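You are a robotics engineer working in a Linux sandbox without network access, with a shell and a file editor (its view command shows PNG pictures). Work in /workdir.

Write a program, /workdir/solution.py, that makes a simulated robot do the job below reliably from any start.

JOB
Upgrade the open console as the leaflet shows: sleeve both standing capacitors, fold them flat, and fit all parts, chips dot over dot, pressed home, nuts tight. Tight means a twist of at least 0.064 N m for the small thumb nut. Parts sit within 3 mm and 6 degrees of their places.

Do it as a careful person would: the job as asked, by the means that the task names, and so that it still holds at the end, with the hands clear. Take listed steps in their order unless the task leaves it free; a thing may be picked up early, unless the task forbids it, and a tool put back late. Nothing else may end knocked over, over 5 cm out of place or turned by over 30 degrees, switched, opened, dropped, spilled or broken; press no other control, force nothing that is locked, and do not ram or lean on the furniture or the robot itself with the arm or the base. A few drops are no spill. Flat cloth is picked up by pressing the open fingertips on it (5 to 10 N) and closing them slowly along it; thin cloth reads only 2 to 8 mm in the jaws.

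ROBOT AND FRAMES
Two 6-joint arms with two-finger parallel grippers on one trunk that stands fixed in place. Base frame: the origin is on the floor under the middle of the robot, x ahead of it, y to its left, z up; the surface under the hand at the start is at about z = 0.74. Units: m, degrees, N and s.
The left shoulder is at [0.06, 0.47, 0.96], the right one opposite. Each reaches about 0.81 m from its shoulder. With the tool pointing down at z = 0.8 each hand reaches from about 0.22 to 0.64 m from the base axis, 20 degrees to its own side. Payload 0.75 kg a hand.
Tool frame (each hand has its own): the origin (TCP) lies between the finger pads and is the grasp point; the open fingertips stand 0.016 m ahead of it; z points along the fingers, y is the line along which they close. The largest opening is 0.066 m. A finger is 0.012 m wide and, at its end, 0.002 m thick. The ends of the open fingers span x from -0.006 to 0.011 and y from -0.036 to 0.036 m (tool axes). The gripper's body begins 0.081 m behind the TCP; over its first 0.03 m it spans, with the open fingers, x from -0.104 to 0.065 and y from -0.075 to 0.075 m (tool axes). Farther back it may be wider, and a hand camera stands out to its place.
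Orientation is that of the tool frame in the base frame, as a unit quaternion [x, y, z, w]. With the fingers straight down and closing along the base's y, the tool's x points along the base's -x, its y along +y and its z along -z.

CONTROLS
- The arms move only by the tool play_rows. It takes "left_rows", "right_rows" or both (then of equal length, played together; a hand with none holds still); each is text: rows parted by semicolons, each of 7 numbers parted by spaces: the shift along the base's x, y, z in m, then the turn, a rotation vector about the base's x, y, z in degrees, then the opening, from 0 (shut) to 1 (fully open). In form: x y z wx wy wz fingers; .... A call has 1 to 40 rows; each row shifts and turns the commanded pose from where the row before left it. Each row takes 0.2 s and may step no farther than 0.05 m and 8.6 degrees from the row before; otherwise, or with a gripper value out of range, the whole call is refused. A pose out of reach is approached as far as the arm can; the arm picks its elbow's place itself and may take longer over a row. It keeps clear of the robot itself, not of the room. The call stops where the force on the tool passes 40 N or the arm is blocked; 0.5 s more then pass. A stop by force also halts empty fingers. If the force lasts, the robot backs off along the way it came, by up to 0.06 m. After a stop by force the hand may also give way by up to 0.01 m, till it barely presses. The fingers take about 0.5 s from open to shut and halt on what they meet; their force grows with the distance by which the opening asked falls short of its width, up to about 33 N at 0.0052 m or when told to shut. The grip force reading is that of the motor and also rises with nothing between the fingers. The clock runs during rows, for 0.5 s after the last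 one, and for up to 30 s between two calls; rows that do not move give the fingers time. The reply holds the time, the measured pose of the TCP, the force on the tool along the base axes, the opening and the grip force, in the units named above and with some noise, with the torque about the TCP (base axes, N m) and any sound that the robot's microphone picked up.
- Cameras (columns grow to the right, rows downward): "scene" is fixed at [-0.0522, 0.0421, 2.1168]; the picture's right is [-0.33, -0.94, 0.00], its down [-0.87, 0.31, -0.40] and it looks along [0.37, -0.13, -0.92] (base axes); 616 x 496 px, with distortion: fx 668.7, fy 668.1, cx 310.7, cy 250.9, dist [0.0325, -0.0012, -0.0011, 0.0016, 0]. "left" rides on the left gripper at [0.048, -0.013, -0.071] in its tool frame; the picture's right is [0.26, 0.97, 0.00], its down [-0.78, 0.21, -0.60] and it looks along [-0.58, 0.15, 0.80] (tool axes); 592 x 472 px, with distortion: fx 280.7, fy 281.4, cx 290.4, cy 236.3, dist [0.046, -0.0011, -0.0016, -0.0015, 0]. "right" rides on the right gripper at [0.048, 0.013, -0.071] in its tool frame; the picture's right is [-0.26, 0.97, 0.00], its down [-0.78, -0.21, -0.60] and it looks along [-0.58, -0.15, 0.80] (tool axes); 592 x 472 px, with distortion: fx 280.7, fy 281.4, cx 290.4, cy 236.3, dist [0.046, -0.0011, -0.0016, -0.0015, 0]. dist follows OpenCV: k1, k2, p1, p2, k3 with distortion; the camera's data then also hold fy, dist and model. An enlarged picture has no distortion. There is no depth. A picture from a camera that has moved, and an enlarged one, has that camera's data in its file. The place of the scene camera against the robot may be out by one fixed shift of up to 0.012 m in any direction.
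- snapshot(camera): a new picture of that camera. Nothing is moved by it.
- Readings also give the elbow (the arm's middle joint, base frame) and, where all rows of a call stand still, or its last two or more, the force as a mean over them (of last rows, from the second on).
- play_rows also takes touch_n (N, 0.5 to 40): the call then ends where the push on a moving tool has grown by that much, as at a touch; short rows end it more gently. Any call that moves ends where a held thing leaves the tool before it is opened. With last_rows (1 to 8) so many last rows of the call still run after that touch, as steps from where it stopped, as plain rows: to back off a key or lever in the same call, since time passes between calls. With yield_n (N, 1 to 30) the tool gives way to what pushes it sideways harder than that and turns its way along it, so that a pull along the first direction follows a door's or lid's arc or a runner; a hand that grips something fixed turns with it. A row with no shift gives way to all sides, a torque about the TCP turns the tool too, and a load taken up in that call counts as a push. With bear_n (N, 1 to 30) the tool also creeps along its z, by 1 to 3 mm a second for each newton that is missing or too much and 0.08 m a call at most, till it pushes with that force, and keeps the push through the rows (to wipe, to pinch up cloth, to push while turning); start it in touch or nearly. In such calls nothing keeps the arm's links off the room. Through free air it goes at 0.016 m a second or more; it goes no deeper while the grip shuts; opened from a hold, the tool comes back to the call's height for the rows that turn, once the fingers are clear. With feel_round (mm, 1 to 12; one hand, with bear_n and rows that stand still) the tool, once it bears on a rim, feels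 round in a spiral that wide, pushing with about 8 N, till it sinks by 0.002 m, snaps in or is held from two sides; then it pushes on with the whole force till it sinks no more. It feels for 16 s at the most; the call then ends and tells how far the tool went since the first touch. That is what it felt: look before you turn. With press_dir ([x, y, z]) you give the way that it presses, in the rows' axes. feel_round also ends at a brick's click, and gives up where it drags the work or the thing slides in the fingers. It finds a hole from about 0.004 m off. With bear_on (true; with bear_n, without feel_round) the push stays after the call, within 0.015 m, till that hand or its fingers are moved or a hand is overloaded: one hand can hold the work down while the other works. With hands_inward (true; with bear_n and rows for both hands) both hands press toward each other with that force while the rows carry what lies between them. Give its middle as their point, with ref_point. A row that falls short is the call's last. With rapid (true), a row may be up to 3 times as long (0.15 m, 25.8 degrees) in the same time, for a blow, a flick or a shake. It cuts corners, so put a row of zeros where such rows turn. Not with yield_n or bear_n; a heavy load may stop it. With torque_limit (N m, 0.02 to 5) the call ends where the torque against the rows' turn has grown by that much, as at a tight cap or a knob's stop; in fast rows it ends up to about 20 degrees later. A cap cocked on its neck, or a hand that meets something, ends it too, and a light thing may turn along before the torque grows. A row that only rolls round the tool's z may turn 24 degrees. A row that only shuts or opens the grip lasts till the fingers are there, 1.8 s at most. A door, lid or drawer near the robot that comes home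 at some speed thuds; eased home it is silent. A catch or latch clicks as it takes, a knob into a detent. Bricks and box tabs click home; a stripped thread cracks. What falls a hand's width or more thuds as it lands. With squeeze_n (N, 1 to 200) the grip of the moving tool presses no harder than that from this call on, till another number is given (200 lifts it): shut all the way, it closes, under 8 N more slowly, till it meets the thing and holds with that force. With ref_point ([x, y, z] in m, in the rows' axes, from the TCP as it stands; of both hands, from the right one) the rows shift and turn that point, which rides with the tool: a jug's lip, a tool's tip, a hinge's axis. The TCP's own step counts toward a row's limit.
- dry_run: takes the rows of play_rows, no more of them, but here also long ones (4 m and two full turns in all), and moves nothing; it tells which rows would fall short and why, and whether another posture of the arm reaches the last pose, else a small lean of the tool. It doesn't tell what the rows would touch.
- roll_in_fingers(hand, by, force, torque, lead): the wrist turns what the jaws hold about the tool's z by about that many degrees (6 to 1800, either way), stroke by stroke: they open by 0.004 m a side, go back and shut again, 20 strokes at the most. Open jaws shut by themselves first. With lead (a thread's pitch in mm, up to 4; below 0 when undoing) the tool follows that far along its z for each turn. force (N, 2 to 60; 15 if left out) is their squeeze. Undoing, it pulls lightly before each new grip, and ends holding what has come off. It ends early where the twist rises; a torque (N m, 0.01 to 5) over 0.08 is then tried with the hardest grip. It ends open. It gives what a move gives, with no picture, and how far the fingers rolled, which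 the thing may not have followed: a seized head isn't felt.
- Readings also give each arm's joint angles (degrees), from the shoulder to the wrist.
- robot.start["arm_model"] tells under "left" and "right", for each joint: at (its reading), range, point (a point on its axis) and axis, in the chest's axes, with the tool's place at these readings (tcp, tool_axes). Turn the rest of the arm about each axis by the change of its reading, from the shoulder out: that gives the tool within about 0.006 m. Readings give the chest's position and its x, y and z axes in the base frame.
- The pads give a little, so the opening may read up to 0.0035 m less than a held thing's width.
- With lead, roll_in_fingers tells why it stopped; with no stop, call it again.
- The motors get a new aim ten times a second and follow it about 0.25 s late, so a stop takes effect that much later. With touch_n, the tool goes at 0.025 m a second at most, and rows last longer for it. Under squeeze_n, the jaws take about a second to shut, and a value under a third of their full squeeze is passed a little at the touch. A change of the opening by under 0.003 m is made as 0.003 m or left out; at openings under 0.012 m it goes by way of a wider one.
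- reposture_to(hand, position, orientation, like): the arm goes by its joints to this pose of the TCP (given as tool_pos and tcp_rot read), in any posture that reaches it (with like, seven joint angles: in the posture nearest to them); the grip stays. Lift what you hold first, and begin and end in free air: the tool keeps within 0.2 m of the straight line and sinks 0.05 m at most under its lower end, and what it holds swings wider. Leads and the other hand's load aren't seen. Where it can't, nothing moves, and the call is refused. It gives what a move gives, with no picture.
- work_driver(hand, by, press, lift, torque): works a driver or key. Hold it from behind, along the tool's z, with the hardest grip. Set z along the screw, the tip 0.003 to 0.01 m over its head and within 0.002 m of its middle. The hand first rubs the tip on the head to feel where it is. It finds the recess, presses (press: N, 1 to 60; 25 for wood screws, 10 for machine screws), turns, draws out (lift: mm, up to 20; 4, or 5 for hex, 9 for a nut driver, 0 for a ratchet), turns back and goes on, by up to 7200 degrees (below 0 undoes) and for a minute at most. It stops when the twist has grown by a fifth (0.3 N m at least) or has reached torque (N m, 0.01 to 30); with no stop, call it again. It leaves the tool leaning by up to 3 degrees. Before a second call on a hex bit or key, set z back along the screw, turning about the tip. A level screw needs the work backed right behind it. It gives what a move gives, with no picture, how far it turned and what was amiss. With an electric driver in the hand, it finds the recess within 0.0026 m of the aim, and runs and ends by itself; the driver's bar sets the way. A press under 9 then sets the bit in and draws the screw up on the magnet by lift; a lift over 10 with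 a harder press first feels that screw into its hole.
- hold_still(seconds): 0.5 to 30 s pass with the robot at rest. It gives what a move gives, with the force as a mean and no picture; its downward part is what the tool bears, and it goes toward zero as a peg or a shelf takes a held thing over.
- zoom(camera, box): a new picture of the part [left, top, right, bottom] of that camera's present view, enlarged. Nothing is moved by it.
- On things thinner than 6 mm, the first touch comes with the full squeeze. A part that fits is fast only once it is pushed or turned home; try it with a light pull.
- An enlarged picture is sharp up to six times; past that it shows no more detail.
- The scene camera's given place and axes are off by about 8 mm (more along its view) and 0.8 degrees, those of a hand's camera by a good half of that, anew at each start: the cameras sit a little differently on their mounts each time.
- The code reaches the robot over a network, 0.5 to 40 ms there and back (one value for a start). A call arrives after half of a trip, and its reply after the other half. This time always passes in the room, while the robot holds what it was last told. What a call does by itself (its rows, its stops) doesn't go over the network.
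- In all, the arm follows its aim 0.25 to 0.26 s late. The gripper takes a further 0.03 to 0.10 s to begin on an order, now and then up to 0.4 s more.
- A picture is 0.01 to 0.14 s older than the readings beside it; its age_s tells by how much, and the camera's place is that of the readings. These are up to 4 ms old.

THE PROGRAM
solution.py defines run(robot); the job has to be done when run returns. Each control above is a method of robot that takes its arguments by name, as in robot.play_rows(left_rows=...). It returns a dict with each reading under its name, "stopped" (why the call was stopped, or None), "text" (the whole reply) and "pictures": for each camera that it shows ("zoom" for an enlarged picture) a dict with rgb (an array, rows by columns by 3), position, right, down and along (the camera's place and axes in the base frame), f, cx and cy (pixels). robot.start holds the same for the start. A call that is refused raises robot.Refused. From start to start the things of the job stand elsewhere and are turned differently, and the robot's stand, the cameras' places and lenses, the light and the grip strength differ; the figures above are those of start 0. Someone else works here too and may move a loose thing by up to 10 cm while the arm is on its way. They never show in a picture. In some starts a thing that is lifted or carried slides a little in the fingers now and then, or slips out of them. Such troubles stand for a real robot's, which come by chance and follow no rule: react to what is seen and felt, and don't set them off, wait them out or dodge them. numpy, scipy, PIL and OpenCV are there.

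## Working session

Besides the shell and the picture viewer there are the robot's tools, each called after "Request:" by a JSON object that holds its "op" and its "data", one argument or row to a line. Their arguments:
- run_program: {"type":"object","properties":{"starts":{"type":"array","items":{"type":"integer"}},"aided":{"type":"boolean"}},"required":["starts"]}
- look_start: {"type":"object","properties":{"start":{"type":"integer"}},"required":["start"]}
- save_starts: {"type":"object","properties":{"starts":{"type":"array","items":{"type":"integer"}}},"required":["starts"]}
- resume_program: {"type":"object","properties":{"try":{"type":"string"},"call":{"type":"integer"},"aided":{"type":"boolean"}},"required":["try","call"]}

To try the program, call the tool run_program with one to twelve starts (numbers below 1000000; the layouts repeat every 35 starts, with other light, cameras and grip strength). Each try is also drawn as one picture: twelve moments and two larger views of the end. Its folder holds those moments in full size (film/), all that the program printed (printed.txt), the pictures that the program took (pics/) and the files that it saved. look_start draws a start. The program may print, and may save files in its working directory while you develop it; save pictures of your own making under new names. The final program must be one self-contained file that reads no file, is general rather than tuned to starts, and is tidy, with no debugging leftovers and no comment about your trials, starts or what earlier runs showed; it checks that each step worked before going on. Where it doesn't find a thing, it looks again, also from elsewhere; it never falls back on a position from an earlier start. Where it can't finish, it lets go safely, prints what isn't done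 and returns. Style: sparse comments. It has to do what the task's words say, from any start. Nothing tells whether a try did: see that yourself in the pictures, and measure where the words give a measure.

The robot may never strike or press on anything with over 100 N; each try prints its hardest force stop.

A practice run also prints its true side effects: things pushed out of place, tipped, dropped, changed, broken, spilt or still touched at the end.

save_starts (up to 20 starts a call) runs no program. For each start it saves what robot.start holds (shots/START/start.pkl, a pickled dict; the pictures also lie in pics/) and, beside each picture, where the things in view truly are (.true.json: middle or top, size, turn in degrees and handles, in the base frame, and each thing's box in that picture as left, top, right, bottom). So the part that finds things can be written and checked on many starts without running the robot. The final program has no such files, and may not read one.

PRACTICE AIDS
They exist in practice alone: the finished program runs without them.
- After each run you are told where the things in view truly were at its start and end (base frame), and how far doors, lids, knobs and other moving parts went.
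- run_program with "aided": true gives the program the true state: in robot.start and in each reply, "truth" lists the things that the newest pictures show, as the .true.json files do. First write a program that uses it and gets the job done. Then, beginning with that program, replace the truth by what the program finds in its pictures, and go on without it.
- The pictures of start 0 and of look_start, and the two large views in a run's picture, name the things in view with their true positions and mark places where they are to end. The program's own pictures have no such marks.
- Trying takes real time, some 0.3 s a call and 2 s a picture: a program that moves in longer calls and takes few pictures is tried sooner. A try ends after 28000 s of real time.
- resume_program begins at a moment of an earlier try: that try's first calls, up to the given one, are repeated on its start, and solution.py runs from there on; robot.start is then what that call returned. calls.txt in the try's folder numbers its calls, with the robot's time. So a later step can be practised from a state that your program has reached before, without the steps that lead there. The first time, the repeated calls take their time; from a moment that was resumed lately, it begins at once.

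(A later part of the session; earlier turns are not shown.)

```bash
cd /workdir; cat src/f_bench.py src/g_paint.py src/g_sight.py
```

```text
from e_room import *


# ---------------------------------------------------------------- the bench

CONSOLE, TRAY = Shape(console_pieces(), 2.0), Shape(tray_pieces(), 4.0)
PARKED = {'left': (270, 375, 1010), 'right': (280, -450, 1010)}


def level(M, z):
    """The same place and heading, level and at the given height."""
    return pose(rot(EZ, np.arctan2(M[1, 0], M[0, 0])), (M[0, 3], M[1, 3], z))


def green_outline(view):
    """The middle and heading of the largest green patch, and whether it has the board's size."""
    rgb = view.soft(1.5)
    green = (rgb[..., 1] > 1.12 * rgb[..., 0] + 6) & (rgb[..., 1] > 1.08 * rgb[..., 2] + 3) & (view.blocked == 0)
    green = cv2.morphologyEx(green.astype(np.uint8), cv2.MORPH_CLOSE, np.ones((7, 7), np.uint8))
    patches = cv2.findContours(cv2.morphologyEx(green, cv2.MORPH_OPEN, np.ones((5, 5), np.uint8)),
                               cv2.RETR_EXTERNAL, cv2.CHAIN_APPROX_NONE)[0]
    grounds = [view.on_level(c[:, 0], FLOOR + PCB)[:, :2].astype(np.float32) for c in patches]
    grounds = [g for g in grounds if norm(g.mean(0) - [470, -50]) < 300]
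    if not grounds:
        return None
    middle, size, heading = cv2.minAreaRect(max(grounds, key=cv2.contourArea))
    return pose(rot(EZ, (heading + 90 * (size[0] < size[1])) * DEG), (*middle, FLOOR))


class Part:
    """A part and where it lies; once it is fitted, seat is its pose on the console."""

    def __init__(self, kind, M):
        self.kind, self.pose, self.seat = kind, M, None

    @property
    def middle(self):
        return apply(self.pose, self.kind.middle)


class Bench:
    """What is known of the bench, and how the arms are measured against it."""

    def __init__(self, robot):
        self.robot = robot
        self.arms = [Arm(robot, side) for side in ('right', 'left')]
        self.console = self.tray = self.mat = None
        self.parts, self.folded, self.clutter, self.surveyed = [], [False, False], [], False
        self.random = np.random.default_rng(0)
        self._board = None, None

    def fitted(self):
        return [p for p in self.parts if p.seat is not None]

    def set_console(self, M):
        self.console = level(M, FLOOR)
        for part in self.fitted():
            part.pose = self.console @ part.seat

    def capacitor(self, k):
        """The pose on the console of a capacitor's pivot, with z along the capacitor."""
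        return pose(rot(EX, np.pi / 2 * self.folded[k]), (*CAPACITORS[k], CAP_PIVOT))

    def board(self):
        """The console with all that is fitted, as one shape."""
        state = [p.seat.tobytes() for p in self.fitted()] + self.folded
        if state != self._board[0]:
            pieces = CONSOLE.pieces + [CAPACITOR.placed(self.capacitor(k), 0.3) for k in (0, 1)]
            for part in self.fitted():
                pieces += [p.placed(part.seat, 0.3) for p in part.kind.shape.pieces if p.weight >= 0.5]
            self._board = state, Shape(pieces, 2.0)
        return self._board[1]

    def terrain(self, without=()):
        land = Terrain(TABLE)
        x, y = (455, -50) if self.tray is None else self.tray[:2, 3]
        unsure = 50 * (self.tray is None)
        for lo, hi in (((0, -190), (175, 190)), ((0, -800), (950, y - 535)), ((x - 75 - unsure, y + 555 - unsure), (950, 800))):
            land.raise_to(corners((*lo, 0), (*hi, 0)), 2000)
        for rise in range(0, 330, 10):
            land.raise_to(corners((x + 162 - unsure + 0.25 * rise, y - 350, 0), (950, y + 240, 0)), TABLE + rise + 10)
        land.raise_to(corners((x + 175, y + 370, 0), (950, 800, 0)), TABLE + 50)
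        if not self.surveyed:
            land.raise_to(corners((190, -800, 0), (950, 800, 0)), FLOOR + 35)
            land.raise_to(corners((x - 150, y - 210, 0), (950, y + 190, 0)), FLOOR + 62)
            return land
        land.add([box(300, 720, (-5, 0))] + TRAY.pieces, self.tray)
        land.add([box(262, 172, (0, PCB + 2.6))] + CONSOLE.pieces, self.console)
        for k in (0, 1):
            land.add([CAPACITOR, LEAD], self.console @ self.capacitor(k))
        for part in self.parts:
            if part not in without:
                land.add(part.kind.hull, part.pose)
        for points in self.clutter:
            land.raise_to(points, points[:, 2].max())
        return land

    def parking(self, arm):
        return arm.solve(pose(rot(EY, np.pi), PARKED[arm.side]))

    def park(self, arm):
        travel(arm, self.parking(arm), self.terrain())

    def find_console(self, arm):
        """Finds the console with no knowledge of where it stands."""
        aim = np.array([470, -50, FLOOR + PCB])
        for attempt in range(6):
            q, rays = viewpoints(arm, aim, 380, self.terrain())
            cost = angle(rays, -EZ) + 0.3 * np.abs(q[:, 5] - q[:, 0]) + self.random.uniform(0, 0.2 * attempt, len(q))
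            travel(arm, q[np.argmin(cost)], self.terrain())
            view = arm.look()
            M = green_outline(view)
            if M is not None:
                fits = [fit_edges(CONSOLE, view, M @ pose(rot(EZ, turn)), reach, stiffness(30, 8))
                        for turn in (0, np.pi) for reach in (12, 24)]
                fit = max(fits, key=lambda f: f.score)
                spy.log('find', [f.score for f in fits], fit.seen); spy.show(view, 'find', (CONSOLE, fit.pose))  #dev
                if fit.score > 0.45:
                    return view, fit
                aim = apply(M, [0, 0, PCB])
        raise Trouble('the console was not found')

    def take_sighting(self, arm, view, fit):
        tool = inv(fit.pose) @ view.camera @ inv(arm.mount)
        doubt = 0.3 * np.linalg.inv(carried(fit.info, tool)) + np.linalg.inv(stiffness(0.35, 0.12))
        arm.learn(self.console @ tool, np.linalg.inv(doubt))

    def calibrate(self, arm):
        """Learns the arm's errors from pictures of the console, taken in unlike postures."""
        view, fit = self.find_console(arm)
        first = self.console is None
        if first:
            self.console = level(fit.pose, FLOOR)
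        self.take_sighting(arm, view, fit)
        for attempt in range(14):
            misses = attempt + 1 - len(arm.sightings)
            point = self.console[:3, 3] + [-20, 50 if arm.side == 'left' else -50, PCB]
            q, rays = viewpoints(arm, point, (230, 190, 160)[min(attempt, 2)], self.terrain())
            seen = np.array([s[0] for s in arm.sightings])
            novelty = np.min(norm((q[:, None] - seen) * [3, 1.5, 1, 1, 2, 0.5]), 1)
            cost = 0.25 * effort(q, arm.goal) - novelty + 3 * np.maximum(angle(rays, -EZ) - 40 * DEG, 0)
            travel(arm, q[np.argmin(cost + self.random.uniform(0, 0.2 + 0.3 * misses, len(q)))], self.terrain())
            view = arm.look((60, 0, 532, 376))
            wide = len(arm.sightings) < 4
            fit = track(CONSOLE, view, self.console, 45 if wide else 15, stiffness(20, 6), (-4, 0, 4) if wide else (0,))
            fit = fit_edges(CONSOLE, view, fit.pose, 8, stiffness(20, 6))
            spy.log('cal', fit.score, fit.seen, untwist(inv(self.console) @ fit.pose) / [1, 1, 1, DEG, DEG, DEG])  #dev
            if fit.score > 0.47 and fit.seen > 300:
                self.take_sighting(arm, view, fit)
            if len(arm.sightings) >= 7:
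                break
        if len(arm.sightings) < 4:
            raise Trouble('the console could not be measured')
        spy.log('calibrated', arm.side, arm.offsets / DEG, untwist(arm.base), untwist(self.console))  #dev

    def square_up(self):
        """Shifts and turns all that is known so that the measured shoulders lie where the robot has them."""
        true = np.array([arm.chain.shoulder for arm in self.arms])
        seen = np.array([apply(arm.base, arm.chain.shoulder) for arm in self.arms])
        back = shift(true.mean(0) * [1, 1, 0]) @ pose(swing((seen[1] - seen[0]) * [1, 1, 0], true[1] - true[0]))
        back = back @ shift(-seen.mean(0) * [1, 1, 0])
        self.console = back @ self.console
        for arm in self.arms:
            arm.base, arm.sightings = back @ arm.base, [(q, back @ tool, info) for q, tool, info in arm.sightings]
        spy.log('square', norm(seen[1] - seen[0]), untwist(self.console))  #dev

    def prepare(self):
        for arm in self.arms:
            arm.repose(self.parking(arm))
        for arm in self.arms:
            for turn in (0, 25, -25, 50):
                if turn:
                    travel(arm, self.parking(arm) + [0, 0, 0, 0, 0, turn * DEG], self.terrain())
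                if arm.find_mount():
                    break
        for arm in self.arms:
            self.calibrate(arm)
            self.park(arm)
        self.square_up()
from f_bench import *


# ---------------------------------------------------------------- telling the parts from the bench

# Colours are red over green, blue over green and brightness, all as logarithms.
PAINTS = {
    'black': [((-0.07, 0.1), (-0.1, 0.09), (0, 4.68))], 'hole': [((-0.1, 0.4), (-0.9, 0.1), (0, 4.8))],
    'white': [((-0.1, 0.1), (-0.1, 0.14), (5.25, 9))], 'grey': [((-0.06, 0.07), (-0.08, 0.08), (4.85, 9))],
    'gold': [((0.02, 0.45), (-2, -0.33), (3.6, 9)), ((-0.05, 0.2), (-0.4, -0.12), (5.45, 9))],
    'orange': [((0.25, 0.9), (-1.2, -0.15), (4.6, 9))], 'purple': [((0.05, 0.7), (0.2, 1.1), (4.2, 9))],
    'green': [((-2, -0.25), (-0.45, -0.04), (4.2, 9))], 'yellow': [((-0.03, 0.3), (-2, -0.3), (4.8, 9))],
    'red': [((0.6, 2), (-0.3, 0.2), (4.2, 9))], 'print': [((-0.07, 0.1), (-0.1, 0.09), (0, 9))], 'any': []}
# For each ground: its colour, how much darker a shadow makes it, and how well it tells the light.
GROUNDS = {'blue': ((-0.29, 0.19, 5.15), 0.55, 1), 'beige': ((0.05, -0.14, 5.3), 0.3, 0.5), 'slate': ((0, 0.02, 4.62), 0.1, 0.1),
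           'pink': ((0.33, 0.1, 5.3), 0.5, 0.02), 'rim': ((0, 0.02, 4.5), 2, 0.001), 'green': ((-0.95, -0.26, 4.7), 0.5, 0.03)}


WEIGHTS = np.array([1, -0.3, -0.3, 0.15, 6, -3, 3, -0.5, 7, -1.4])


def paint_map(shape, view, M):
    """The paints that the view shows of a shape, numbered from one, and the pixel where that map starts."""
    eye, u = apply(inv(M), view.camera[:3, 3]), view.project(apply(M, corners(shape.lo, shape.hi)))
    size = np.array(view.blocked.shape[::-1])
    corner = np.clip(u.min(0), 0, size - 1).astype(int)
    canvas = np.zeros((np.clip(u.max(0) + 2, corner + 1, size).astype(int) - corner)[::-1], np.uint8)
    pieces = [p for p in shape.pieces if p.paint and (not p.flat or (eye - p.middle)[p.axis] * p.facing > 0)]
    for p in sorted(pieces, key=lambda p: 1 if p.flat else -norm(p.middle - eye)):
        view.fill(canvas, M, p.points, list(PAINTS).index(p.paint) + 1, corner)
    return canvas, corner


@functools.cache
def stencils(kind, lie, grain):
    """For headings round half a turn, where the main paints of a lying part are, seen from above."""
    size = 2 * int(kind.radius / grain) + 3
    above = View({'rgb': np.zeros((size, size, 3)), 'f': 1e4 / grain, 'cx': size // 2, 'cy': size // 2},
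                 pose(rot(EX, np.pi), 1e4 * EZ))
    out = []
    for turn in np.arange(0, 180, 180 if kind.round and abs(kind.lies[lie][2, 2]) > 0.9 else 12) * DEG:
        canvas = np.zeros((size, size), np.uint8)
        seen, (x, y) = paint_map(kind.shape, above, pose(rot(EZ, turn)) @ kind.lies[lie])
        canvas[y:y + len(seen), x:x + seen.shape[1]] = seen
        out.append((turn, {k: np.float32(canvas == k) for k in range(1, len(PAINTS) + 1)
                           if np.sum(canvas == k) > 0.025 * np.count_nonzero(canvas)}))
    return out


def settle(kind, M, terrain):
    """Poses in which a part may come to rest near M: as it is, on what lies under its middle, or leaning."""
    poses = []
    for _ in range(2):
        middle = apply(M, kind.hull[0].middle)
        d = apply(M, kind.skin) - middle
        ground = np.minimum(terrain.height(middle + d * (1 - 1.5 / np.maximum(norm(d[:, :2]), 1.5))[:, None]), FLOOR + 45)
        if not poses:
            poses = [shift(0, 0, np.median(ground) - middle[2] - d[:, 2].min()) @ M]
            if np.ptp(ground) == 0:
                return poses
        z, a, b = linprog([1, 0, 0], -np.c_[np.ones(len(d)), d[:, :2]], d[:, 2] - ground,
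                          bounds=[(None, None), (-0.26, 0.26), (-0.26, 0.26)]).x
        M = shift(*middle[:2], z) @ pose(rot([b, -a, 0])) @ shift(-middle) @ M
    far, turn = apart(M, poses[0])
    return poses + [M] * bool(far > 1.5 or turn > 4 * DEG)


def about_middle(kind, M, mm, degrees):
    """A prior on a part's pose from doubts along the world's axes, about its middle."""
    return carried(stiffness(mm, degrees), inv(shift(apply(M, kind.middle))) @ M)


class Sight:
    """A picture, and how much more each pixel looks like each paint than like the bare bench."""

    def __init__(self, bench, view, point, known=()):
        self.view = view
        self.scale = view.f / max(apply(inv(view.camera), point)[2], 50)
        self.small = small = view.shrunk(min(2.2 / self.scale, 0.7))
        self.grain = view.f / small.f / self.scale
        ground = np.zeros(small.blocked.shape, np.uint8)
        layers = [(p, bench.mat, p.paint) for p in (TABLE_TOP, MAT, *MAT_LINES, LEAFLET)]
        layers += [(p, bench.tray, p.paint) for p in (TRAY_FLOOR, TRAY_LABEL, *TRAY.pieces)]
        layers += [(p, bench.console, 'green' if k == 1 else None) for k, p in enumerate(bench.board().pieces) if p.paint != 'gold']
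        for p, M, name in layers + [(p, part.pose, None) for part in known for p in part.kind.hull]:
            small.fill(ground, M, p.points, list(GROUNDS).index(name) + 1 if name else 0)
        ground[small.blocked > 0] = 0
        red, green, blue = cv2.split(small.rgb.astype(np.float32) + 15)
        colour = np.log([red / green, blue / green, (red + green + blue) / 3])
        strange, light, weight = np.ones(ground.shape, np.float32), 0 * colour, 1e-9
        near = np.ones((2 * int(1.7 / self.grain) + 1,) * 2, np.uint8)
        for k, (nominal, shade, trust) in enumerate(GROUNDS.values()):
            here = ground == k + 1
            if np.count_nonzero(here) < 30:
                continue
            pixels = colour[:, here][:, ::5]
            pixels = pixels[:, norm(pixels[:2].T - nominal[:2]) < 0.2 + 0.3 * abs(nominal[0])]
            usual = (np.median(pixels, 1) if pixels.shape[1] > 5 else np.float32(nominal))[:, None, None]
            a, b, c = off = colour - usual
            plain = here & (a * a + b * b < 0.03) & (np.abs(c) < 0.25 + shade)
            plain &= np.abs(c - self._closed(c, plain) + 0.05) < 0.1 + 0.15 * shade
            share = self._spread(plain) + 0.01
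            local = np.array([self._spread(v * plain) for v in off]) / share
            a, b, c = off - local
            far = (a * a + b * b) / (0.1 + 0.25 * abs(nominal[0])) ** 2 + np.maximum(np.maximum(c - 0.08, -c - shade), 0) ** 2 / 0.02
            np.minimum(strange, 1 - np.exp(-far), out=strange, where=cv2.dilate(np.uint8(here), near) > 0)
            light += trust * share * (local + (usual - np.float32(nominal)[:, None, None]))
            weight += trust * share
        colour -= light / weight
        self.open = cv2.erode(np.uint8(ground > 0), near[:3, :3]).astype(np.float32)
        self.evidence = np.zeros((len(PAINTS) + 1,) + ground.shape, np.float32)
        self.dim = cv2.blur(np.float32(ground == 1 + list(GROUNDS).index('slate')), (3, 3))
        self.clear = self.open * (cv2.morphologyEx(ground, cv2.MORPH_GRADIENT, near[2:, 2:]) == 0)
        for k, looks in enumerate(PAINTS.values()):
            far = [sum(np.square((c - c.clip(*within)) / soft) for c, within, soft in zip(colour, look, (0.09, 0.09, 0.2)))
                   for look in looks]
            like = np.exp(-np.min(far, 0, initial=20)) if looks else 0.8 - 0.3 * strange
            self.evidence[k + 1] = (strange * (1.25 * like - 0.25) + (1 - strange) * (0.88 * like - 1)) * self.open

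    def _closed(self, image, valid):
        """The image with dark patches of a part's size filled in."""
        window = np.ones((int(10 / self.grain) | 1,) * 2, np.uint8)
        small = cv2.morphologyEx(np.where(valid, cv2.blur(image, (3, 3)), -9)[::4, ::4], cv2.MORPH_OPEN, window[:3, :3])
        small = cv2.dilate(small, window)
        return cv2.resize(cv2.erode(np.where(small > -9, small, 9), window), image.shape[::-1], interpolation=cv2.INTER_NEAREST)

    def _spread(self, image):
        small = cv2.resize(np.float32(image), None, fx=1 / 8, fy=1 / 8, interpolation=cv2.INTER_AREA)
        return cv2.resize(cv2.GaussianBlur(small, (0, 0), 2 / self.grain), image.shape[::-1])

    def weigh(self, kind, M, reach=0):
        """How much of the picture a part explains, in square millimetres, at the best place within reach of M."""
        view, (h, w), middle = self.small, self.open.shape, apply(M, kind.middle)
        seen, corner = paint_map(kind.shape, view, M)
        local = inv(view.camera) @ M
        P, along, out, tone, weight, _, _ = kind.shape.edges(inv(local)[:3, 3])
        _, u, n = project_edges(view, local, P, along, out)
        steps = np.round(np.mgrid[-reach:reach + 1, -reach:reach + 1].reshape(2, -1).T / self.grain).astype(int)

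        def at(pixels):
            return np.clip(pixels[:, 1] + steps[:, 1:], 0, h - 1), np.clip(pixels[:, 0] + steps[:, :1], 0, w - 1)

        rows, columns = np.nonzero(seen)
        skip = 1 + len(rows) // 600 * (reach > 0)
        cells, area = at(np.c_[columns, rows][::skip] + corner), skip * (apply(inv(view.camera), middle)[2] / view.f) ** 2
        paint, dim = self.evidence[(seen[rows, columns][::skip], *cells)], self.dim[cells]
        features = [v.sum(1) * area for v in (paint, self.open[cells], paint * dim, self.open[cells] * dim)]
        outer = sample(np.pad(seen, 1), (u + n * 2 / self.grain - corner + 1)[None])[0] == 0
        cells = at(np.round(u).astype(int))
        support = self.matcher.maps[(tone + 1, self.matcher.way(n), *cells)]
        clear = self.clear[cells]
        for counted, share in ((clear, outer), (clear * self.dim[cells], outer), (clear, ~outer)):
            features += [support * counted @ (weight * share), counted @ (weight * share)]
        k = np.argmax(WEIGHTS @ features)
        fit = Fit(shift(view.on_level(view.project(middle) + steps[k], middle[2]) - middle) @ M)
        fit.features = np.array(features)[:, k]  #dev
        fit.kind, fit.sight, fit.worth = kind, self, WEIGHTS @ np.array(features)[:, k]
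        fit.likeness = fit.worth / (features[1][k] + 20)
        fit.in_view = view.free(view.project(apply(fit.pose, kind.skin))).mean()
        return fit

    def polish(self, kind, M, tilt=3):
        fit = fit_edges(kind.shape, self.view, M, 2 * self.scale, about_middle(kind, M, (3, 3, 1), (tilt, tilt, 6)))
        return self.weigh(kind, fit.pose)

    def matcher(self):
        return Matcher(self.small, 1, 0)

    def guesses(self, kind, point, radius):
        """Rough poses of parts that may lie within the radius of a point."""
        grain = max(1.2, kind.radius / 14)
        n, margin = int(radius / grain), int(kind.radius / grain) + 1
        steps = np.arange(-n - margin, n + margin + 1) * grain
        grid = np.stack(np.meshgrid(point[0] + steps, point[1] - steps, [point[2] + 6]), -1)[:, :, 0]
        u, inner = self.small.project(grid), grid[margin:-margin, margin:-margin]
        maps = functools.cache(lambda k: sample(cv2.blur(self.evidence[k], (3, 3)), u) * np.float32(self.small.free(u, 0)))
        for lie, rest in enumerate(kind.lies):
            turns, masks = zip(*stencils(kind, lie, grain))
            area = sum(mask.sum() for mask in masks[0].values())
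            if sum(np.sum(maps(k) > 0.3) for k in masks[0]) < 0.12 * area:
                continue
            sums = np.array([sum(cv2.matchTemplate(maps(k), mask, cv2.TM_CCORR) for k, mask in m.items()) for m in masks])
            best = sums.max(0)
            for _ in range(6):
                i, j = np.unravel_index(np.argmax(best), best.shape)
                if best[i, j] < 0.04 * area:
                    break
                fit = Fit(pose(rot(EZ, turns[np.argmax(sums[:, i, j])]), inner[i, j]) @ rest)
                fit.kind, fit.worth = kind, best[i, j] * grain ** 2
                yield fit
                cv2.circle(best, (int(j), int(i)), int(max(0.8 * kind.radius, 9) / grain), 0, -1)

    def parts(self, kinds, point, radius, terrain):
        """Weighed fits of parts within the radius of a point."""
        fits, eye = [], self.view.camera[:3, 3]
        for guess in strongest([g for kind in kinds for g in self.guesses(kind, point, radius)], 0.1, 36):
            kind = guess.kind
            for turn in (0, 180)[:2 if len(kind.likes) == 1 else 1]:
                M = settle(kind, turned(kind, guess.pose, turn), terrain)[0]
                middle = apply(M, kind.middle)
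                M = shift((eye - middle) * [1, 1, 0] * (middle[2] - point[2] - 6) / (eye[2] - middle[2])) @ M
                fits.append(self.weigh(kind, M, 6))
        better = []
        for fit in strongest(fits, 0.0, 10):
            kind = fit.kind
            fit = max([fit] + [self.weigh(kind, turned(kind, fit.pose, turn), 3) for turn in (-7, 7)], key=lambda f: f.worth)
            better += [self.weigh(kind, M, 2) for M in settle(kind, fit.pose, terrain)]
        return [self.polish(fit.kind, fit.pose) for fit in strongest(better, 0.0, 6) if fit.likeness > -0.25]


def turned(kind, M, degrees):
    middle = apply(M, kind.hull[0].middle)
    return shift(middle) @ pose(rot(EZ, degrees * DEG)) @ shift(-middle) @ M


def strongest(fits, share, most):
    """Leaves out the fits that have many better ones, or a far better one, in their place."""
    worth, radius = np.array([f.worth for f in fits]), np.array([f.kind.radius for f in fits])
    middles = np.array([apply(f.pose, f.kind.middle)[:2] for f in fits])
    rivals = [worth[(norm(middles - at) < 0.5 * radius) & (worth > f.worth)] for f, at in zip(fits, middles)]
    return [f for f, better in zip(fits, rivals) if len(better) < most and f.worth > share * better.max(initial=0) - 300 * (share == 0)]


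def overlap(a, b):
    """The share of the smaller of two lying parts that the other covers, seen from above."""
    A, B = (cv2.convexHull(apply(p.pose, p.kind.outer)[:, :2].astype(np.float32)) for p in (a, b))
    return cv2.intersectConvexConvex(A, B)[0] / min(cv2.contourArea(A), cv2.contourArea(B))


def share_out(fits, wanted):
    """The fits that best make up the wanted kinds, with no two in one place."""
    places = []
    for fit in sorted((f for f in fits if f.likeness > 0.1 and f.worth > 20 and f.in_view > 0.5), key=lambda f: -f.worth):
        place = next((p for p in places if overlap(p[0], fit) > 0.35), None)
        places.append([fit]) if place is None else place.append(fit)
    table = [[next((f for f in place if f.kind is kind), None) for kind in wanted] for place in places]
    worth = np.array([[f.worth if f else 0 for f in row] for row in table]).reshape(len(places), len(wanted))
    return [table[i][j] for i, j in zip(*linear_sum_assignment(-worth)) if table[i][j]]
from g_paint import *


class Eyes(Bench):
    def clear_for(self, arm):
        for other in self.arms:
            if other is not arm and effort(other.q, self.parking(other)) > 12 * DEG:
                self.park(other)

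    def look_down(self, point, distance, size, arms=None, unlike=()):
        """A picture of a point from as nearly overhead as can be, or from a side unlike those of earlier views."""
        land, best = self.terrain(), (np.inf, None, None)
        for arm in arms or self.arms:
            q, rays = viewpoints(arm, point, distance, land)
            cost = angle(rays, -EZ) + 0.1 * effort(q, arm.goal) + 0.1 * (effort(arm.q, self.parking(arm)) < 12 * DEG)
            for view in unlike:
                cost += 2 * np.maximum(25 * DEG - angle(rays, point - view.camera[:3, 3]), 0)
            if len(q) and cost.min() < best[0]:
                best = cost.min(), arm, q[np.argmin(cost)]
        _, arm, q = best
        if arm is None:
            raise Trouble('no camera can see there')
        self.clear_for(arm)
        arm.opening = JAWS
        travel(arm, q, land)
        return arm.look_at(point, size)

    def find_tray(self, arm):
        first = self.tray is None
        M = shift(*(self.console[:2, 3] - [20, 0]), FLOOR) if first else self.tray
        view = self.look_down(apply(M, [0, 220 if arm.side == 'left' else -220, 0]), 380, 480, [arm])
        fit = track(TRAY, view, M, 70 if first else 12, stiffness((20, 20, 1), (0.3, 0.3, 1)), grain=1.2)
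        spy.log('tray', fit.score, fit.seen, untwist(fit.pose) / [1, 1, 1, DEG, DEG, DEG]); spy.show(view, 'tray', (TRAY, fit.pose))  #dev
        self.tray = level(fit.pose if first else blend(M, fit.pose, 0.5), FLOOR)

    def survey(self):
        views = []
        for arm, side in zip(self.arms, (-1, 1)):
            self.find_tray(arm)
            for row, y in enumerate((75, 225, 375)):
                for x in (-140, 0, 140)[::1 - 2 * (row % 2)]:
                    views.append(self.look_down(apply(self.tray, [x, side * y, 0]), 280, 225, [arm]))
        spy.state('survey', views=[v.n for v in views], tray=self.tray, console=self.console)  #dev
```

```bash
cd /workdir; cat src/h_plan.py src/i_hands.py dev/exp4.py
```

```text
from g_sight import *


# ---------------------------------------------------------------- choosing how to hold a part

TIP_CORNERS = np.array([[x, y, TIP] for x in (-2, 8.8) for y in (0, 2)])
HAND_OUTLINE = np.concatenate([corners((-38, -75, -111), (38, 75, -79)), corners((-106, -24, -140), (-45, 24, -93)),
                               corners((38, -28, -95), (62, 28, -66)), corners((-42, -42, -240), (42, 42, -130))])
MARGINS = ((5.0, 0.0), (3.0, 0.25), (1.6, 0.7))


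def hand_cost(arm, tools, terrain, gap, rise=30.0, lean_cost=0.7):
    """How awkward each tool pose is, coming down from above; infinite where it can't be done."""
    cost = np.full(len(tools), np.inf)
    lean = np.arccos(np.clip(-tools[:, 2, 2], -1, 1))
    k = np.flatnonzero(lean < 72 * DEG)
    q, raised = arm.solve(tools[k]), arm.solve(shift(0, 0, rise) @ tools[k])
    fine = arm.reaches(q, 0.5 * DEG) & arm.reaches(raised, 0.5 * DEG)
    k, q = k[fine], q[fine]
    fine = terrain.over(tools[k], HAND_OUTLINE, True) > 4
    k, q = k[fine], q[fine] / DEG
    room = terrain.body_room(tools[k], gap)
    strain = (np.maximum(56 - q[:, 2], 0) / 24) ** 2 + (np.maximum(np.abs(q[:, 3]) - 50, 0) / 60) ** 2
    strain += (np.maximum(32 - q[:, 4], 0) / 18) ** 2 + (np.maximum(np.abs(q[:, 5]) - 120, 0) / 80) ** 2
    cost[k] = np.where(room > 4, strain + lean_cost * (lean[k] / (45 * DEG)) ** 2 + 3 / np.maximum(room, 1), np.inf)
    return cost


class Chances:
    """The cost of each hold on a part at one pose, and which of its like poses and which opening that takes."""

    def __init__(self, arm, kind, M, terrain, seat=False, floor=None, lean_cost=0.7):
        G, poor, grips = kind.holds()
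        widths = np.array([g.width for g in grips])
        likes = M @ kind.likes[::1 if floor is None or not kind.round else 2]
        self.pose, self.likes = M, likes
        self.cost = np.full(poor.shape, np.inf)
        self.like, self.margin = np.zeros(poor.shape, int), np.zeros(poor.shape)
        for width in np.unique(widths):
            ways = np.flatnonzero((widths == width) & [g.fits or not seat for g in grips])
            tools = (likes[:, None] @ G[ways, 4]).reshape(-1, 4, 4)
            coarse = hand_cost(arm, tools, terrain, min(width + 10, JAWS), lean_cost=lean_cost)
            coarse = (coarse + 3 * np.abs(tools[:, 2, 1]) * kind.round).reshape(len(likes), -1)
            for rank in np.argsort(coarse, 0)[:1 if floor is not None else 10]:
                use = np.isfinite(coarse[rank, np.arange(len(ways))])
                if use.any():
                    self._weigh(ways[use], rank[use], coarse[rank[use], np.flatnonzero(use)], G, width, terrain, floor)

    def _weigh(self, ways, like, coarse, G, width, terrain, floor):
        tools = (self.likes[like][:, None] @ G[ways]).reshape(-1, 4, 4)
        if floor is not None:
            tips = np.concatenate(both_fingers(TIP_CORNERS, width + 10))
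            rooms = [np.min(tools[:, 2, :3] @ tips.T, 1) + tools[:, 2, 3] - floor]
        else:
            swept = [terrain.tip_room(tools, min(width + 2 * m, JAWS)) for m in (0, 1.6, 3.2, 5, 6.6)]
            rooms = [np.min(swept[:n], 0) for n in (5, 4, 3)]
        for room, (margin, extra) in zip(rooms, MARGINS):
            cost = np.where(room > -0.2, extra + 0.3 / (np.maximum(room, 0) + 0.7), np.inf).reshape(len(ways), -1)
            cost = cost + coarse[:, None]
            better = cost < self.cost[ways]
            for mine, new in ((self.cost, cost), (self.like, like[:, None]), (self.margin, margin)):
                mine[ways] = np.where(better, new, mine[ways])


class Move:
    """One hold on a part, from where it lies to its seat or to a free spot."""

    def __init__(self, arm, kind, start, end, index, final):
        G, _, grips = kind.holds()
        self.arm, self.hold, self.final = arm, G[index], final
        self.axis, self.width = grips[index[0]].axis, grips[index[0]].width
        self.like = inv(start.pose) @ start.likes[start.like[index]]
        self.target = end.likes[end.like[index]]
        self.openings = [min(self.width + 2 * c.margin[index], JAWS) for c in (start, end)]


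def free_spots(terrain, tray, radius):
    """Level places with nothing near, and their heights."""
    grid = np.stack(np.meshgrid(np.arange(200, 640, 2.0), np.arange(-520, 440, 2.0), indexing='ij'), -1)
    height = terrain.height(grid)
    on_table = grid[..., 0] > tray[0, 3] - 186
    room = np.max([2 * cv2.distanceTransform(((height == z) & on_table).astype(np.uint8), cv2.DIST_L2, 5)
                   for z in (FLOOR, TABLE)], 0)
    spots = []
    for wish in ((330, 0), (340, 130), (340, -140), (400, 230), (400, -260)):
        cost = norm(grid - wish) + 25 * (height == TABLE) + 4 * np.maximum(radius + 22 - room, 0)
        i, j = np.unravel_index(np.argmin(np.where(room > radius + 7, cost, np.inf)), cost.shape)
        if room[i, j] > radius + 7 and all(norm(grid[i, j] - s[:2]) > 30 for s in spots):
            spots.append(np.r_[grid[i, j], height[i, j]])
    return spots


def plan(bench, part, seat, barred=(), lean_cost=0.7):
    """The first move of the cheapest way to the seat; with no seat, a move to a free spot."""
    kind, terrain = part.kind, bench.terrain([part])
    G, poor, _ = kind.holds()
    starts = [Chances(arm, kind, part.pose, terrain) for arm in bench.arms]
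    for start, arm in zip(starts, bench.arms):
        for side, tool in barred:
            near = np.einsum('ij,...ij', tool[:3, :3], start.likes[start.like][..., :3, :3] @ G[..., :3, :3]) > 2.9
            start.cost = start.cost + 1.5 * near * (side == arm.side)
    ends = [] if seat is None else [Chances(arm, kind, seat, terrain, True, lean_cost=lean_cost) for arm in bench.arms]
    choices = [(starts[a].cost + poor + end.cost, a, end, True) for a, end in enumerate(ends)]
    if min([c[0].min() for c in choices], default=np.inf) > 4.0:
        spots = free_spots(terrain, bench.tray, kind.radius)
        stages = [[Chances(arm, kind, M, terrain, floor=spot[2]) for arm in bench.arms] for spot in spots
                  for rest in kind.rests for turn in range(1 if kind.round and abs(rest[2, 2]) > 0.9 else 12)
                  for M in [pose(rot(EZ, turn * 30 * DEG), spot) @ rest]]
        costs = np.array([[c.cost for c in stage] for stage in stages]).reshape(-1, 2, *poor.shape)
        left = np.zeros(len(stages))
        if ends:
            onward = direct = np.array([end.cost for end in ends])
            for _ in range(3):
                left = 1.2 + np.min(costs + poor + onward, (1, 2, 3))
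                onward = np.minimum(direct, np.min(costs + left[:, None, None, None], 0, initial=np.inf))
        choices += [(starts[a].cost + poor + stage[a].cost + rest, a, stage[a], False)
                    for stage, rest in zip(stages, left) for a in (0, 1)]
    cost, a, end, final = min(choices, key=lambda c: c[0].min(), default=(np.array(np.inf), 0, None, False))
    if not np.isfinite(cost.min()):
        raise Trouble(f'no way to hold the {kind.name}')
    index = np.unravel_index(np.argmin(cost), cost.shape)
    spy.log('plan', kind.name, bench.arms[a].side, 'final' if final else 'stage', cost.min(), starts[a].cost[index], poor[index], end.cost[index], 'tip', apply(G[index], TIP_MIDDLE), 'z', G[index][:3, 2], 'y', G[index][:3, 1])  #dev
    return Move(bench.arms[a], kind, starts[a], end, index, final)
from h_plan import *


# ---------------------------------------------------------------- handling

def about_middle(kind, M, mm, degrees):
    """A prior on a part's pose from doubts along the world's axes, about its middle."""
    return carried(stiffness(mm, degrees), inv(shift(apply(M, kind.middle))) @ M)


def load_points(kind, held):
    return apply(held, lattice(kind.outer.min(0), kind.outer.max(0), 12))


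class Hands(Eyes):
    def refit(self, arm, part, radius, prior):
        kind = part.kind
        view = arm.look_at(part.middle, 2 * kind.radius + 2 * radius + 4)
        fit = track(kind.shape, view, part.pose, radius, prior, grain=0.4)
        spy.log('refit', kind.name, fit.score, fit.seen, untwist(inv(part.pose) @ fit.pose) / [1, 1, 1, DEG, DEG, DEG]); spy.show(view, 'refit', (kind.shape, fit.pose))  #dev
        return fit

    def descend(self, arm, M, rises, tolerance=0.7):
        """Comes down to M by way of the given heights, trimming the aim at each."""
        for rise in rises:
            goal = shift(0, 0, rise) @ M
            for _ in range(3):
                arm.line(goal, learn=0.0)
                miss = apply(arm.tool, TIP_MIDDLE) - apply(goal, TIP_MIDDLE)
                spy.log('descend', rise, miss)  #dev
                if norm(miss[:2]) < tolerance + 0.12 * max(rise, 0) or rise < 2:
                    break
            if rise > 2:
                arm.correct(0.55, rest=0)
        return miss

    def pick(self, part, move):
        arm, kind = move.arm, part.kind
        self.clear_for(arm)
        part.pose = part.pose @ move.like
        arm.opening = min(move.width + 24, JAWS)
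        travel(arm, arm.solve(shift(0, 0, 28) @ part.pose @ move.hold), self.terrain())
        fit = self.refit(arm, part, 12, about_middle(kind, part.pose, (6, 6, 1.2), (1, 1, 3)))
        if fit.score < 0.3:
            raise Trouble(f'the {kind.name} is not where it was')
        part.pose = fit.pose
        tips = apply(part.pose @ move.hold, TIP_MIDDLE)[2]
        rise = np.clip(apply(part.pose, kind.outer)[:, 2].max() + 7 - tips, 9, 22)
        arm.line(shift(0, 0, rise) @ part.pose @ move.hold)
        part.pose = self.refit(arm, part, 3, about_middle(kind, part.pose, (2, 2, 0.8), (0.7, 0.7, 2))).pose
        arm.opening = move.openings[0]
        grasp = part.pose @ move.hold
        room = self.terrain([part]).tip_room(grasp[None], arm.opening)[0]
        depth = -max(room, 0) - 1.5 if room < 1.3 else 0
        miss = self.descend(arm, grasp, (rise - 3, 3, depth), 0.25 * (arm.opening - move.width))
        if miss[2] > 1.2 - depth:
            arm.line(shift(0, 0, depth - min(miss[2], 3)) @ grasp, learn=None)
        spy.log('at grasp', room, apply(arm.tool, TIP_MIDDLE) - apply(grasp, TIP_MIDDLE))  #dev
        held = inv(arm.tool) @ part.pose
        arm.grip(0, kind.squeeze)
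        arm.send([], rest=3)
        spy.log('gripped', arm.gap, move.width, arm.reply[arm.side + '_gripper_force'])  #dev
        middle = apply(held, kind.middle)
        across = held[:3, move.axis] * np.sign(held[1, move.axis])
        arm.held = arm.taken = shift(middle * [1, 0, 1]) @ pose(swing(across, EY)) @ shift(-middle) @ held
        arm.line(shift(0, 0, 28) @ arm.tool, learn=None)
        spy.log('lifted', arm.gap)  #dev
        if abs(arm.gap - move.width) > 3:
            raise Trouble(f'the {kind.name} was not caught')

    def hover(self, arm, part, M):
        """Carries the part to a pose in the air and sees how it sits in the fingers."""
        kind = part.kind
        travel(arm, arm.solve(M @ inv(arm.held)), self.terrain([part]), load_points(kind, arm.held))
        view = arm.look_at(apply(arm.tool @ arm.held, kind.middle), 2 * kind.radius + 10)
        fit = self.see_held(arm, part, view, 3)
        spy.show(view, 'held', (kind.shape, fit.pose))  #dev

    def let_go(self, arm, part, move):
        arm.relax()
        part.pose = arm.tool @ arm.held
        arm.grip(move.openings[1])
        arm.send([], rest=2)
        tips = apply(arm.tool, TIP_MIDDLE)[2]
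        arm.line(shift(0, 0, np.clip(apply(part.pose, part.kind.outer)[:, 2].max() + 12 - tips, 16, 28)) @ arm.tool, learn=None)
        arm.grip(move.width + 24)

    def set_down(self, part, move):
        arm, kind = move.arm, part.kind
        self.hover(arm, part, shift(0, 0, 24) @ move.target)
        self.descend(arm, move.target @ inv(arm.held), (10, 3, -1.5), 2)
        self.let_go(arm, part, move)
        part.pose = shift(0, 0, apply(move.target, kind.middle)[2] - part.middle[2]) @ part.pose
        fit = self.refit(arm, part, 8, about_middle(kind, part.pose, (4, 4, 1), (4, 4, 6)))
        part.pose = fit.pose

    def feel_in(self, arm, tool_at, start, rest, sways=3):
        """Lowers the tool till it bears, and feels round if that is above rest; returns the height reached.

        tool_at(height) gives the tool's pose.
        """
        def height():
            return (apply(arm.tool, TIP_MIDDLE) - apply(tool_at(0), TIP_MIDDLE))[2]

        self.descend(arm, tool_at(start - 2.5), (2.5,), 0.2)
        aim, pushed, tries = start, 0.0, 0
        while height() > rest - 4:
            before = height()
            if pushed < 3.8 + tries:
                step = 2 if before > start - 7 or before < rest + 4 or pushed else 4
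                aim -= step
                arm.line(tool_at(aim), learn=None if pushed or before < rest + 3 else 0.0)
                fall = before - height()
                pushed = 0.0 if fall > 0.6 * step and (not pushed or fall > 2) else max(pushed + step - fall, 0)
                spy.log('feel', aim, apply(arm.tool, TIP_MIDDLE) - apply(tool_at(0), TIP_MIDDLE), pushed, arm.force[2])  #dev
            elif before < rest + 1.4 or tries == sways:
                break
            else:
                tries += 1
                arm.sway(1 + tries)
                pushed = max(pushed - before + height(), 0)
                spy.log('wiggle', tries, aim, height())  #dev
        return height()

    def offer(self, part, move, entry, rest):
        """Lines the held part up over its seat and lowers it in."""
        arm, kind = move.arm, part.kind
        seat = inv(self.console) @ move.target

        def tool_at(height):
            return self.console @ shift(0, 0, height) @ seat @ inv(arm.held)

        self.hover(arm, part, self.console @ shift(0, 0, entry + 16) @ seat)
        for height in (entry + 9, entry + 5):
            view = arm.look_at(apply(self.console @ seat, kind.middle), 130)
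            fit = self.see_held(arm, part, view)
            board = self.see_console(arm, view, [(kind.shape, fit.pose)])
            spy.show(view, 'both', (self.board(), board.pose), (kind.shape, fit.pose))  #dev
            if board.score > 0.5:
                at = apply(board.pose @ seat, kind.middle)
                self.set_console(board.pose)
                self.console = shift(at - apply(self.console @ seat, kind.middle)) @ self.console
            arm.line(tool_at(height))
        return self.feel_in(arm, tool_at, entry + 2.5, rest), seat

    def upright_at(self, point, across=None, leans=(0, 8, 16, 24, 32, 40), gap=0.0, without=()):
        """The arm and the pose that best bring the fingertips to a point, closing along a given line if there is one."""
        R = hand_turns(leans, rolls=24)
        tools, land, best = poses(R, point - R @ TIP_MIDDLE), self.terrain(without), (np.inf, None, None)
        for arm in self.arms:
            cost = hand_cost(arm, tools, land, gap, lean_cost=1.5) + 0.1 * effort(np.nan_to_num(arm.solve(tools)), arm.goal)
            if across is not None:
                cost += 4 * (1 - np.abs(R[:, :, 1] @ across))
            if cost.min() < best[0]:
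                best = cost.min(), arm, tools[np.argmin(cost)]
        if best[1] is None:
            raise Trouble('out of reach')
        return best[1:]

    def fold(self, k):
        """Pushes a capacitor over along its arc with the shut fingers."""
        def tip(a, clear):
            return apply(self.console @ pose(rot(EX, a * DEG), (*CAPACITORS[k], CAP_PIVOT)), [0, 4.3 + clear, 18])

        arm, M = self.upright_at(tip(45, 1), self.console[:3, 1])
        self.clear_for(arm)

        def tool_at(point):
            return pose(M[:3, :3], point - M[:3, :3] @ TIP_MIDDLE)

        arm.opening = 30
        travel(arm, arm.solve(tool_at(tip(0, 13) + 30 * EZ)), self.terrain())
        view = arm.look_at(tip(45, 0), 130)
        board = self.see_console(arm, view)
        spy.show(view, 'fold', (self.board(), board.pose))  #dev
        if board.score > 0.5:
            self.set_console(board.pose)
        arm.opening = 0
        self.descend(arm, tool_at(tip(0, 13)), (14, 0), 1.5)
        arm.through(arm.solve(np.array([tool_at(tip(a, 2 - a / 45)) for a in range(0, 91, 6)])), learn=None)
        spy.log('folded', apply(arm.tool, TIP_MIDDLE) - tip(90, 0), arm.force)  #dev
        arm.line(tool_at(tip(90, -5)), learn=None)
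        spy.log('folded', apply(arm.tool, TIP_MIDDLE) - tip(90, 0), arm.force)  #dev
        arm.line(tool_at(tip(90, 30)), learn=None)
        self.folded[k] = True
        return arm

    def see_held(self, arm, part, view, radius=1.5):
        kind, anchor = part.kind, arm.tool @ arm.taken
        prior = carried(stiffness((1, 0.3, 0.8), (1, 4, 1.5)), shift(-TIP_MIDDLE) @ arm.taken)
        M = arm.tool @ arm.held
        M = Matcher(view, 0.35 * view.f / 90).match(kind.shape, M, radius, False)[1]
        fit = fit_edges(kind.shape, view, M, 0.8 * view.f / 90, prior, anchor)
        spy.log('held', fit.score, fit.seen, untwist(inv(shift(TIP_MIDDLE)) @ inv(arm.tool) @ fit.pose @ inv(arm.taken) @ shift(TIP_MIDDLE)) / [1, 1, 1, DEG, DEG, DEG])  #dev
        if fit.score > 0.4:
            arm.held = inv(arm.tool) @ fit.pose
        return fit

    def see_console(self, arm, view, screens=(), radius=5):
        fit = track(self.board(), view, self.console, radius, stiffness(4, 1), screens=screens, grain=0.5)
        spy.log('console', fit.score, fit.seen, untwist(inv(self.console) @ fit.pose) / [1, 1, 1, DEG, DEG, DEG])  #dev
        return fit
from exp2 import *
ENTRY={SLEEVE:(30,0),BOOT:(4,1),MEMORY:(4,1),GRAPHICS:(4,1),SPACER:(19,0),CARD:(9,1),NUT:(6,4),LID:(9,1),SINK:(17,0),JACK:(7,1),GUIDE:(15,0)}
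def setup(robot):
    n=int(os.getcwd().split('start')[-1]);o=offline(n%35)
    b=Hands(robot);b.prepare();spy.log('true console',o.console[:3,3],o.tray[:3,3]);b.survey()
    b.parts,b.surveyed=o.parts,True
    return b,n//35
def top_press(b,part,seat):
    kind=part.kind;top=kind.outer[:,2].max();P=apply(b.console@seat,[0,0,top])
    across=b.console[:3,:3]@(unit(np.array([1,1,0.])) if kind is GUIDE else EX)
    arm,M=b.upright_at(P+EZ,across,without=[part]);b.clear_for(arm)
    gap={GUIDE:25,SINK:16}.get(kind,0);R=M[:3,:3]
    tip=TIP_MIDDLE+[np.clip(-R[2,0]/.06,-1,1)*4.5,0,0]
    at=lambda h:pose(R,apply(b.console@seat,[0,0,top+h])-R@tip)
    arm.opening=30;travel(arm,arm.solve(at(22)),b.terrain());v=arm.look_at(P,120)
    g=b.see_console(arm,v,[(kind.shape,part.pose)])
    if g.score>.5: b.set_console(g.pose)
    arm.grip(gap,200);b.descend(arm,at(0),(10,),1);b.feel_in(arm,at,5,0,0)
    z0=lambda:apply(inv(b.console@seat)@arm.tool,tip)-[0,0,top]
    spy.log('touch',arm.side,'lean',angle(R[:,2],-EZ)/DEG,z0(),arm.force,arm.q/DEG);arm.relax();arm.heard=[]
    try:
        for F in (10,18,25,31):
            arm.push([[0,0,-F]],rest=3);spy.log('top press',F,z0(),arm.force,arm.heard)
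            if arm.heard: break
    except Trouble as t: spy.log('stop',t,z0(),text(arm.reply))
    arm.relax();arm.line(at(22),learn=None);arm.grip(45)
    return arm
def screw(b,arm,part,seat,var):
    z0=lambda: apply(inv(b.console@seat)@arm.tool,[0,0,TIP])
    tz=lambda: round(float(arm.torque@arm.chain.tool(arm.q)[:3,2]),3)
    def see(tag):
        v=arm.look_at(apply(b.console@seat,NUT.middle),90);g=b.see_console(arm,v,[(NUT.shape,b.console@seat)])
        fs=[fit_edges(NUT.shape,v,g.pose@shift(0,0,h)@seat,6,stiffness((.2,.2,1.5),1)) for h in(0,2,4)];f=max(fs,key=lambda f:f.score)
        h=(inv(g.pose@seat)@f.pose)[2,3];spy.log('nut',f.score,h);spy.show(v,tag,(b.board(),g.pose),(NUT.shape,f.pose))
        if g.score>.5: b.set_console(g.pose)
        return h
    arm.relax();q0=arm.q.copy();R=arm.tool_at(np.r_[arm.q[:5],-150*DEG])[:3,:3]
    home=lambda: arm.solve(pose(R,apply(b.console@seat,[0,0,5])-R@[1,0,TIP]))
    def back(look):
        arm.opening=21;arm.goal=np.r_[home()[:5],arm.q[5]];arm.slack*=0;arm.send([arm.command()],rest=2)
        arm.roll(home(),(arm.goal[5]-150*DEG)/2);arm.correct(.6);a=z0();arm.roll(home(),-150*DEG);arm.correct(.6);spy.log('back',a,z0())
        h=see('open') if look else None
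        for _ in range(2):
            if norm((arm.tool[:3,3]-arm.tool_at(home())[:3,3])*[1,1,.4])<1: break
            arm.roll(home(),-150*DEG);arm.correct(.6);spy.log('again',z0())
        return h
    spy.log('bear',z0(),arm.q/DEG,tz());h=4
    for k in range(12):
        try:
            arm.roll(arm.solve(shift(0,0,-2)@arm.tool) if k==0 else home(),150*DEG);spy.log('turn',k,z0(),'tz',tz(),'e5',(arm.goal-arm.q)[5]/DEG,arm.gap,text(arm.reply))
        except Trouble as t: spy.log('stop',t,arm.q[5]/DEG,tz(),z0(),text(arm.reply))
        h=back(k==0 or h<1.8) or h-.58
        if h<.25: break
        arm.grip(0,15);arm.send([],rest=2);spy.log('shut',z0(),arm.gap)
    for k in range(2):
        arm.grip(0,200);arm.send([],rest=2);spy.log('shut hard',z0(),arm.gap)
        try:
            if var==0 and k==0:
                for a in range(-140,60,10):
                    arm.roll(home(),a*DEG,rest=2);t=[tz()]
                    for _ in range(2): arm.send([],rest=1);t.append(tz())
                    spy.log('step',a,np.mean(t),'e5',(arm.goal-arm.q)[5]/DEG,arm.gap,text(arm.reply))
                    if np.mean(t)>.17: break
            else:
                arm.roll(home(),100*DEG,pace=.8,torque_limit=.08);spy.log('no stop',z0(),tz(),arm.gap,text(arm.reply))
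        except Trouble as t: spy.log('stop',t,arm.q[5]/DEG,tz(),z0(),arm.gap,text(arm.reply))
        back(True)
    if var:
        arm.roll(home(),0);arm.grip(0,200);arm.send([],rest=2)
        for a in range(-4,-50,-4):
            arm.roll(home(),a*DEG,rest=2);t=[tz()]
            for _ in range(2): arm.send([],rest=1);t.append(tz())
            spy.log('undo',a,np.mean(t),'e5',(arm.goal-arm.q)[5]/DEG,arm.gap,text(arm.reply))
def fit_part(b,part,at,e):
    kind=part.kind
    if kind is SLEEVE: orient(b,part)
    for _ in range(5):
        m=plan(b,part,b.console@shift(at),lean_cost=2 if kind is NUT else .7)
        b.pick(part,m)
        if m.final: break
        b.set_down(part,m)
    arm=m.arm;arm.heard=[]
    left,seat=b.offer(part,m,*ENTRY[kind]);spy.log('left',kind.name,left)
    z0=lambda: apply(inv(b.console)@arm.tool@arm.held,kind.middle)-apply(seat,kind.middle)
    if kind is NUT: screw(b,arm,part,seat,e==6)
    if ENTRY[kind][1]==1:
        arm.grip(0,200);arm.relax()
        for F in (10,18,24):
            if not arm.heard: arm.push([[0,0,-F]],rest=3);spy.log('press',F,z0(),arm.force,arm.heard)
    b.let_go(arm,part,m)
    if kind is SLEEVE: arm.line(shift(0,0,8)@arm.tool)
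    result(b,arm,part,seat)
    if kind in (BOOT,MEMORY,GRAPHICS,SINK,GUIDE) and not arm.heard and left<3:
        arm=top_press(b,part,seat);result(b,arm,part,seat)
def run(robot):
    robot=spy.start(robot)
    try:
        b,e=setup(robot)
        for i in {1:(),2:(2,3,4),3:(5,6,7,8),6:(5,6,7,8),4:(0,1),5:(12,14,2,3)}[e]:
            k,at=STEPS[i]
            P=sorted([p for p in b.parts if p.kind is k and p.seat is None and (p.t['tilt'] in(0,180) or k is SLEEVE)],key=lambda p:p.t['tilt'])
            try:
                if P: fit_part(b,P[0],at,e)
            except Trouble as t:
                spy.log('TROUBLE',t)
                for a in b.arms: a.grip(min(a.gap+10,66))
        for a in b.arms: b.park(a)
    except Exception: spy.log(traceback.format_exc())
```

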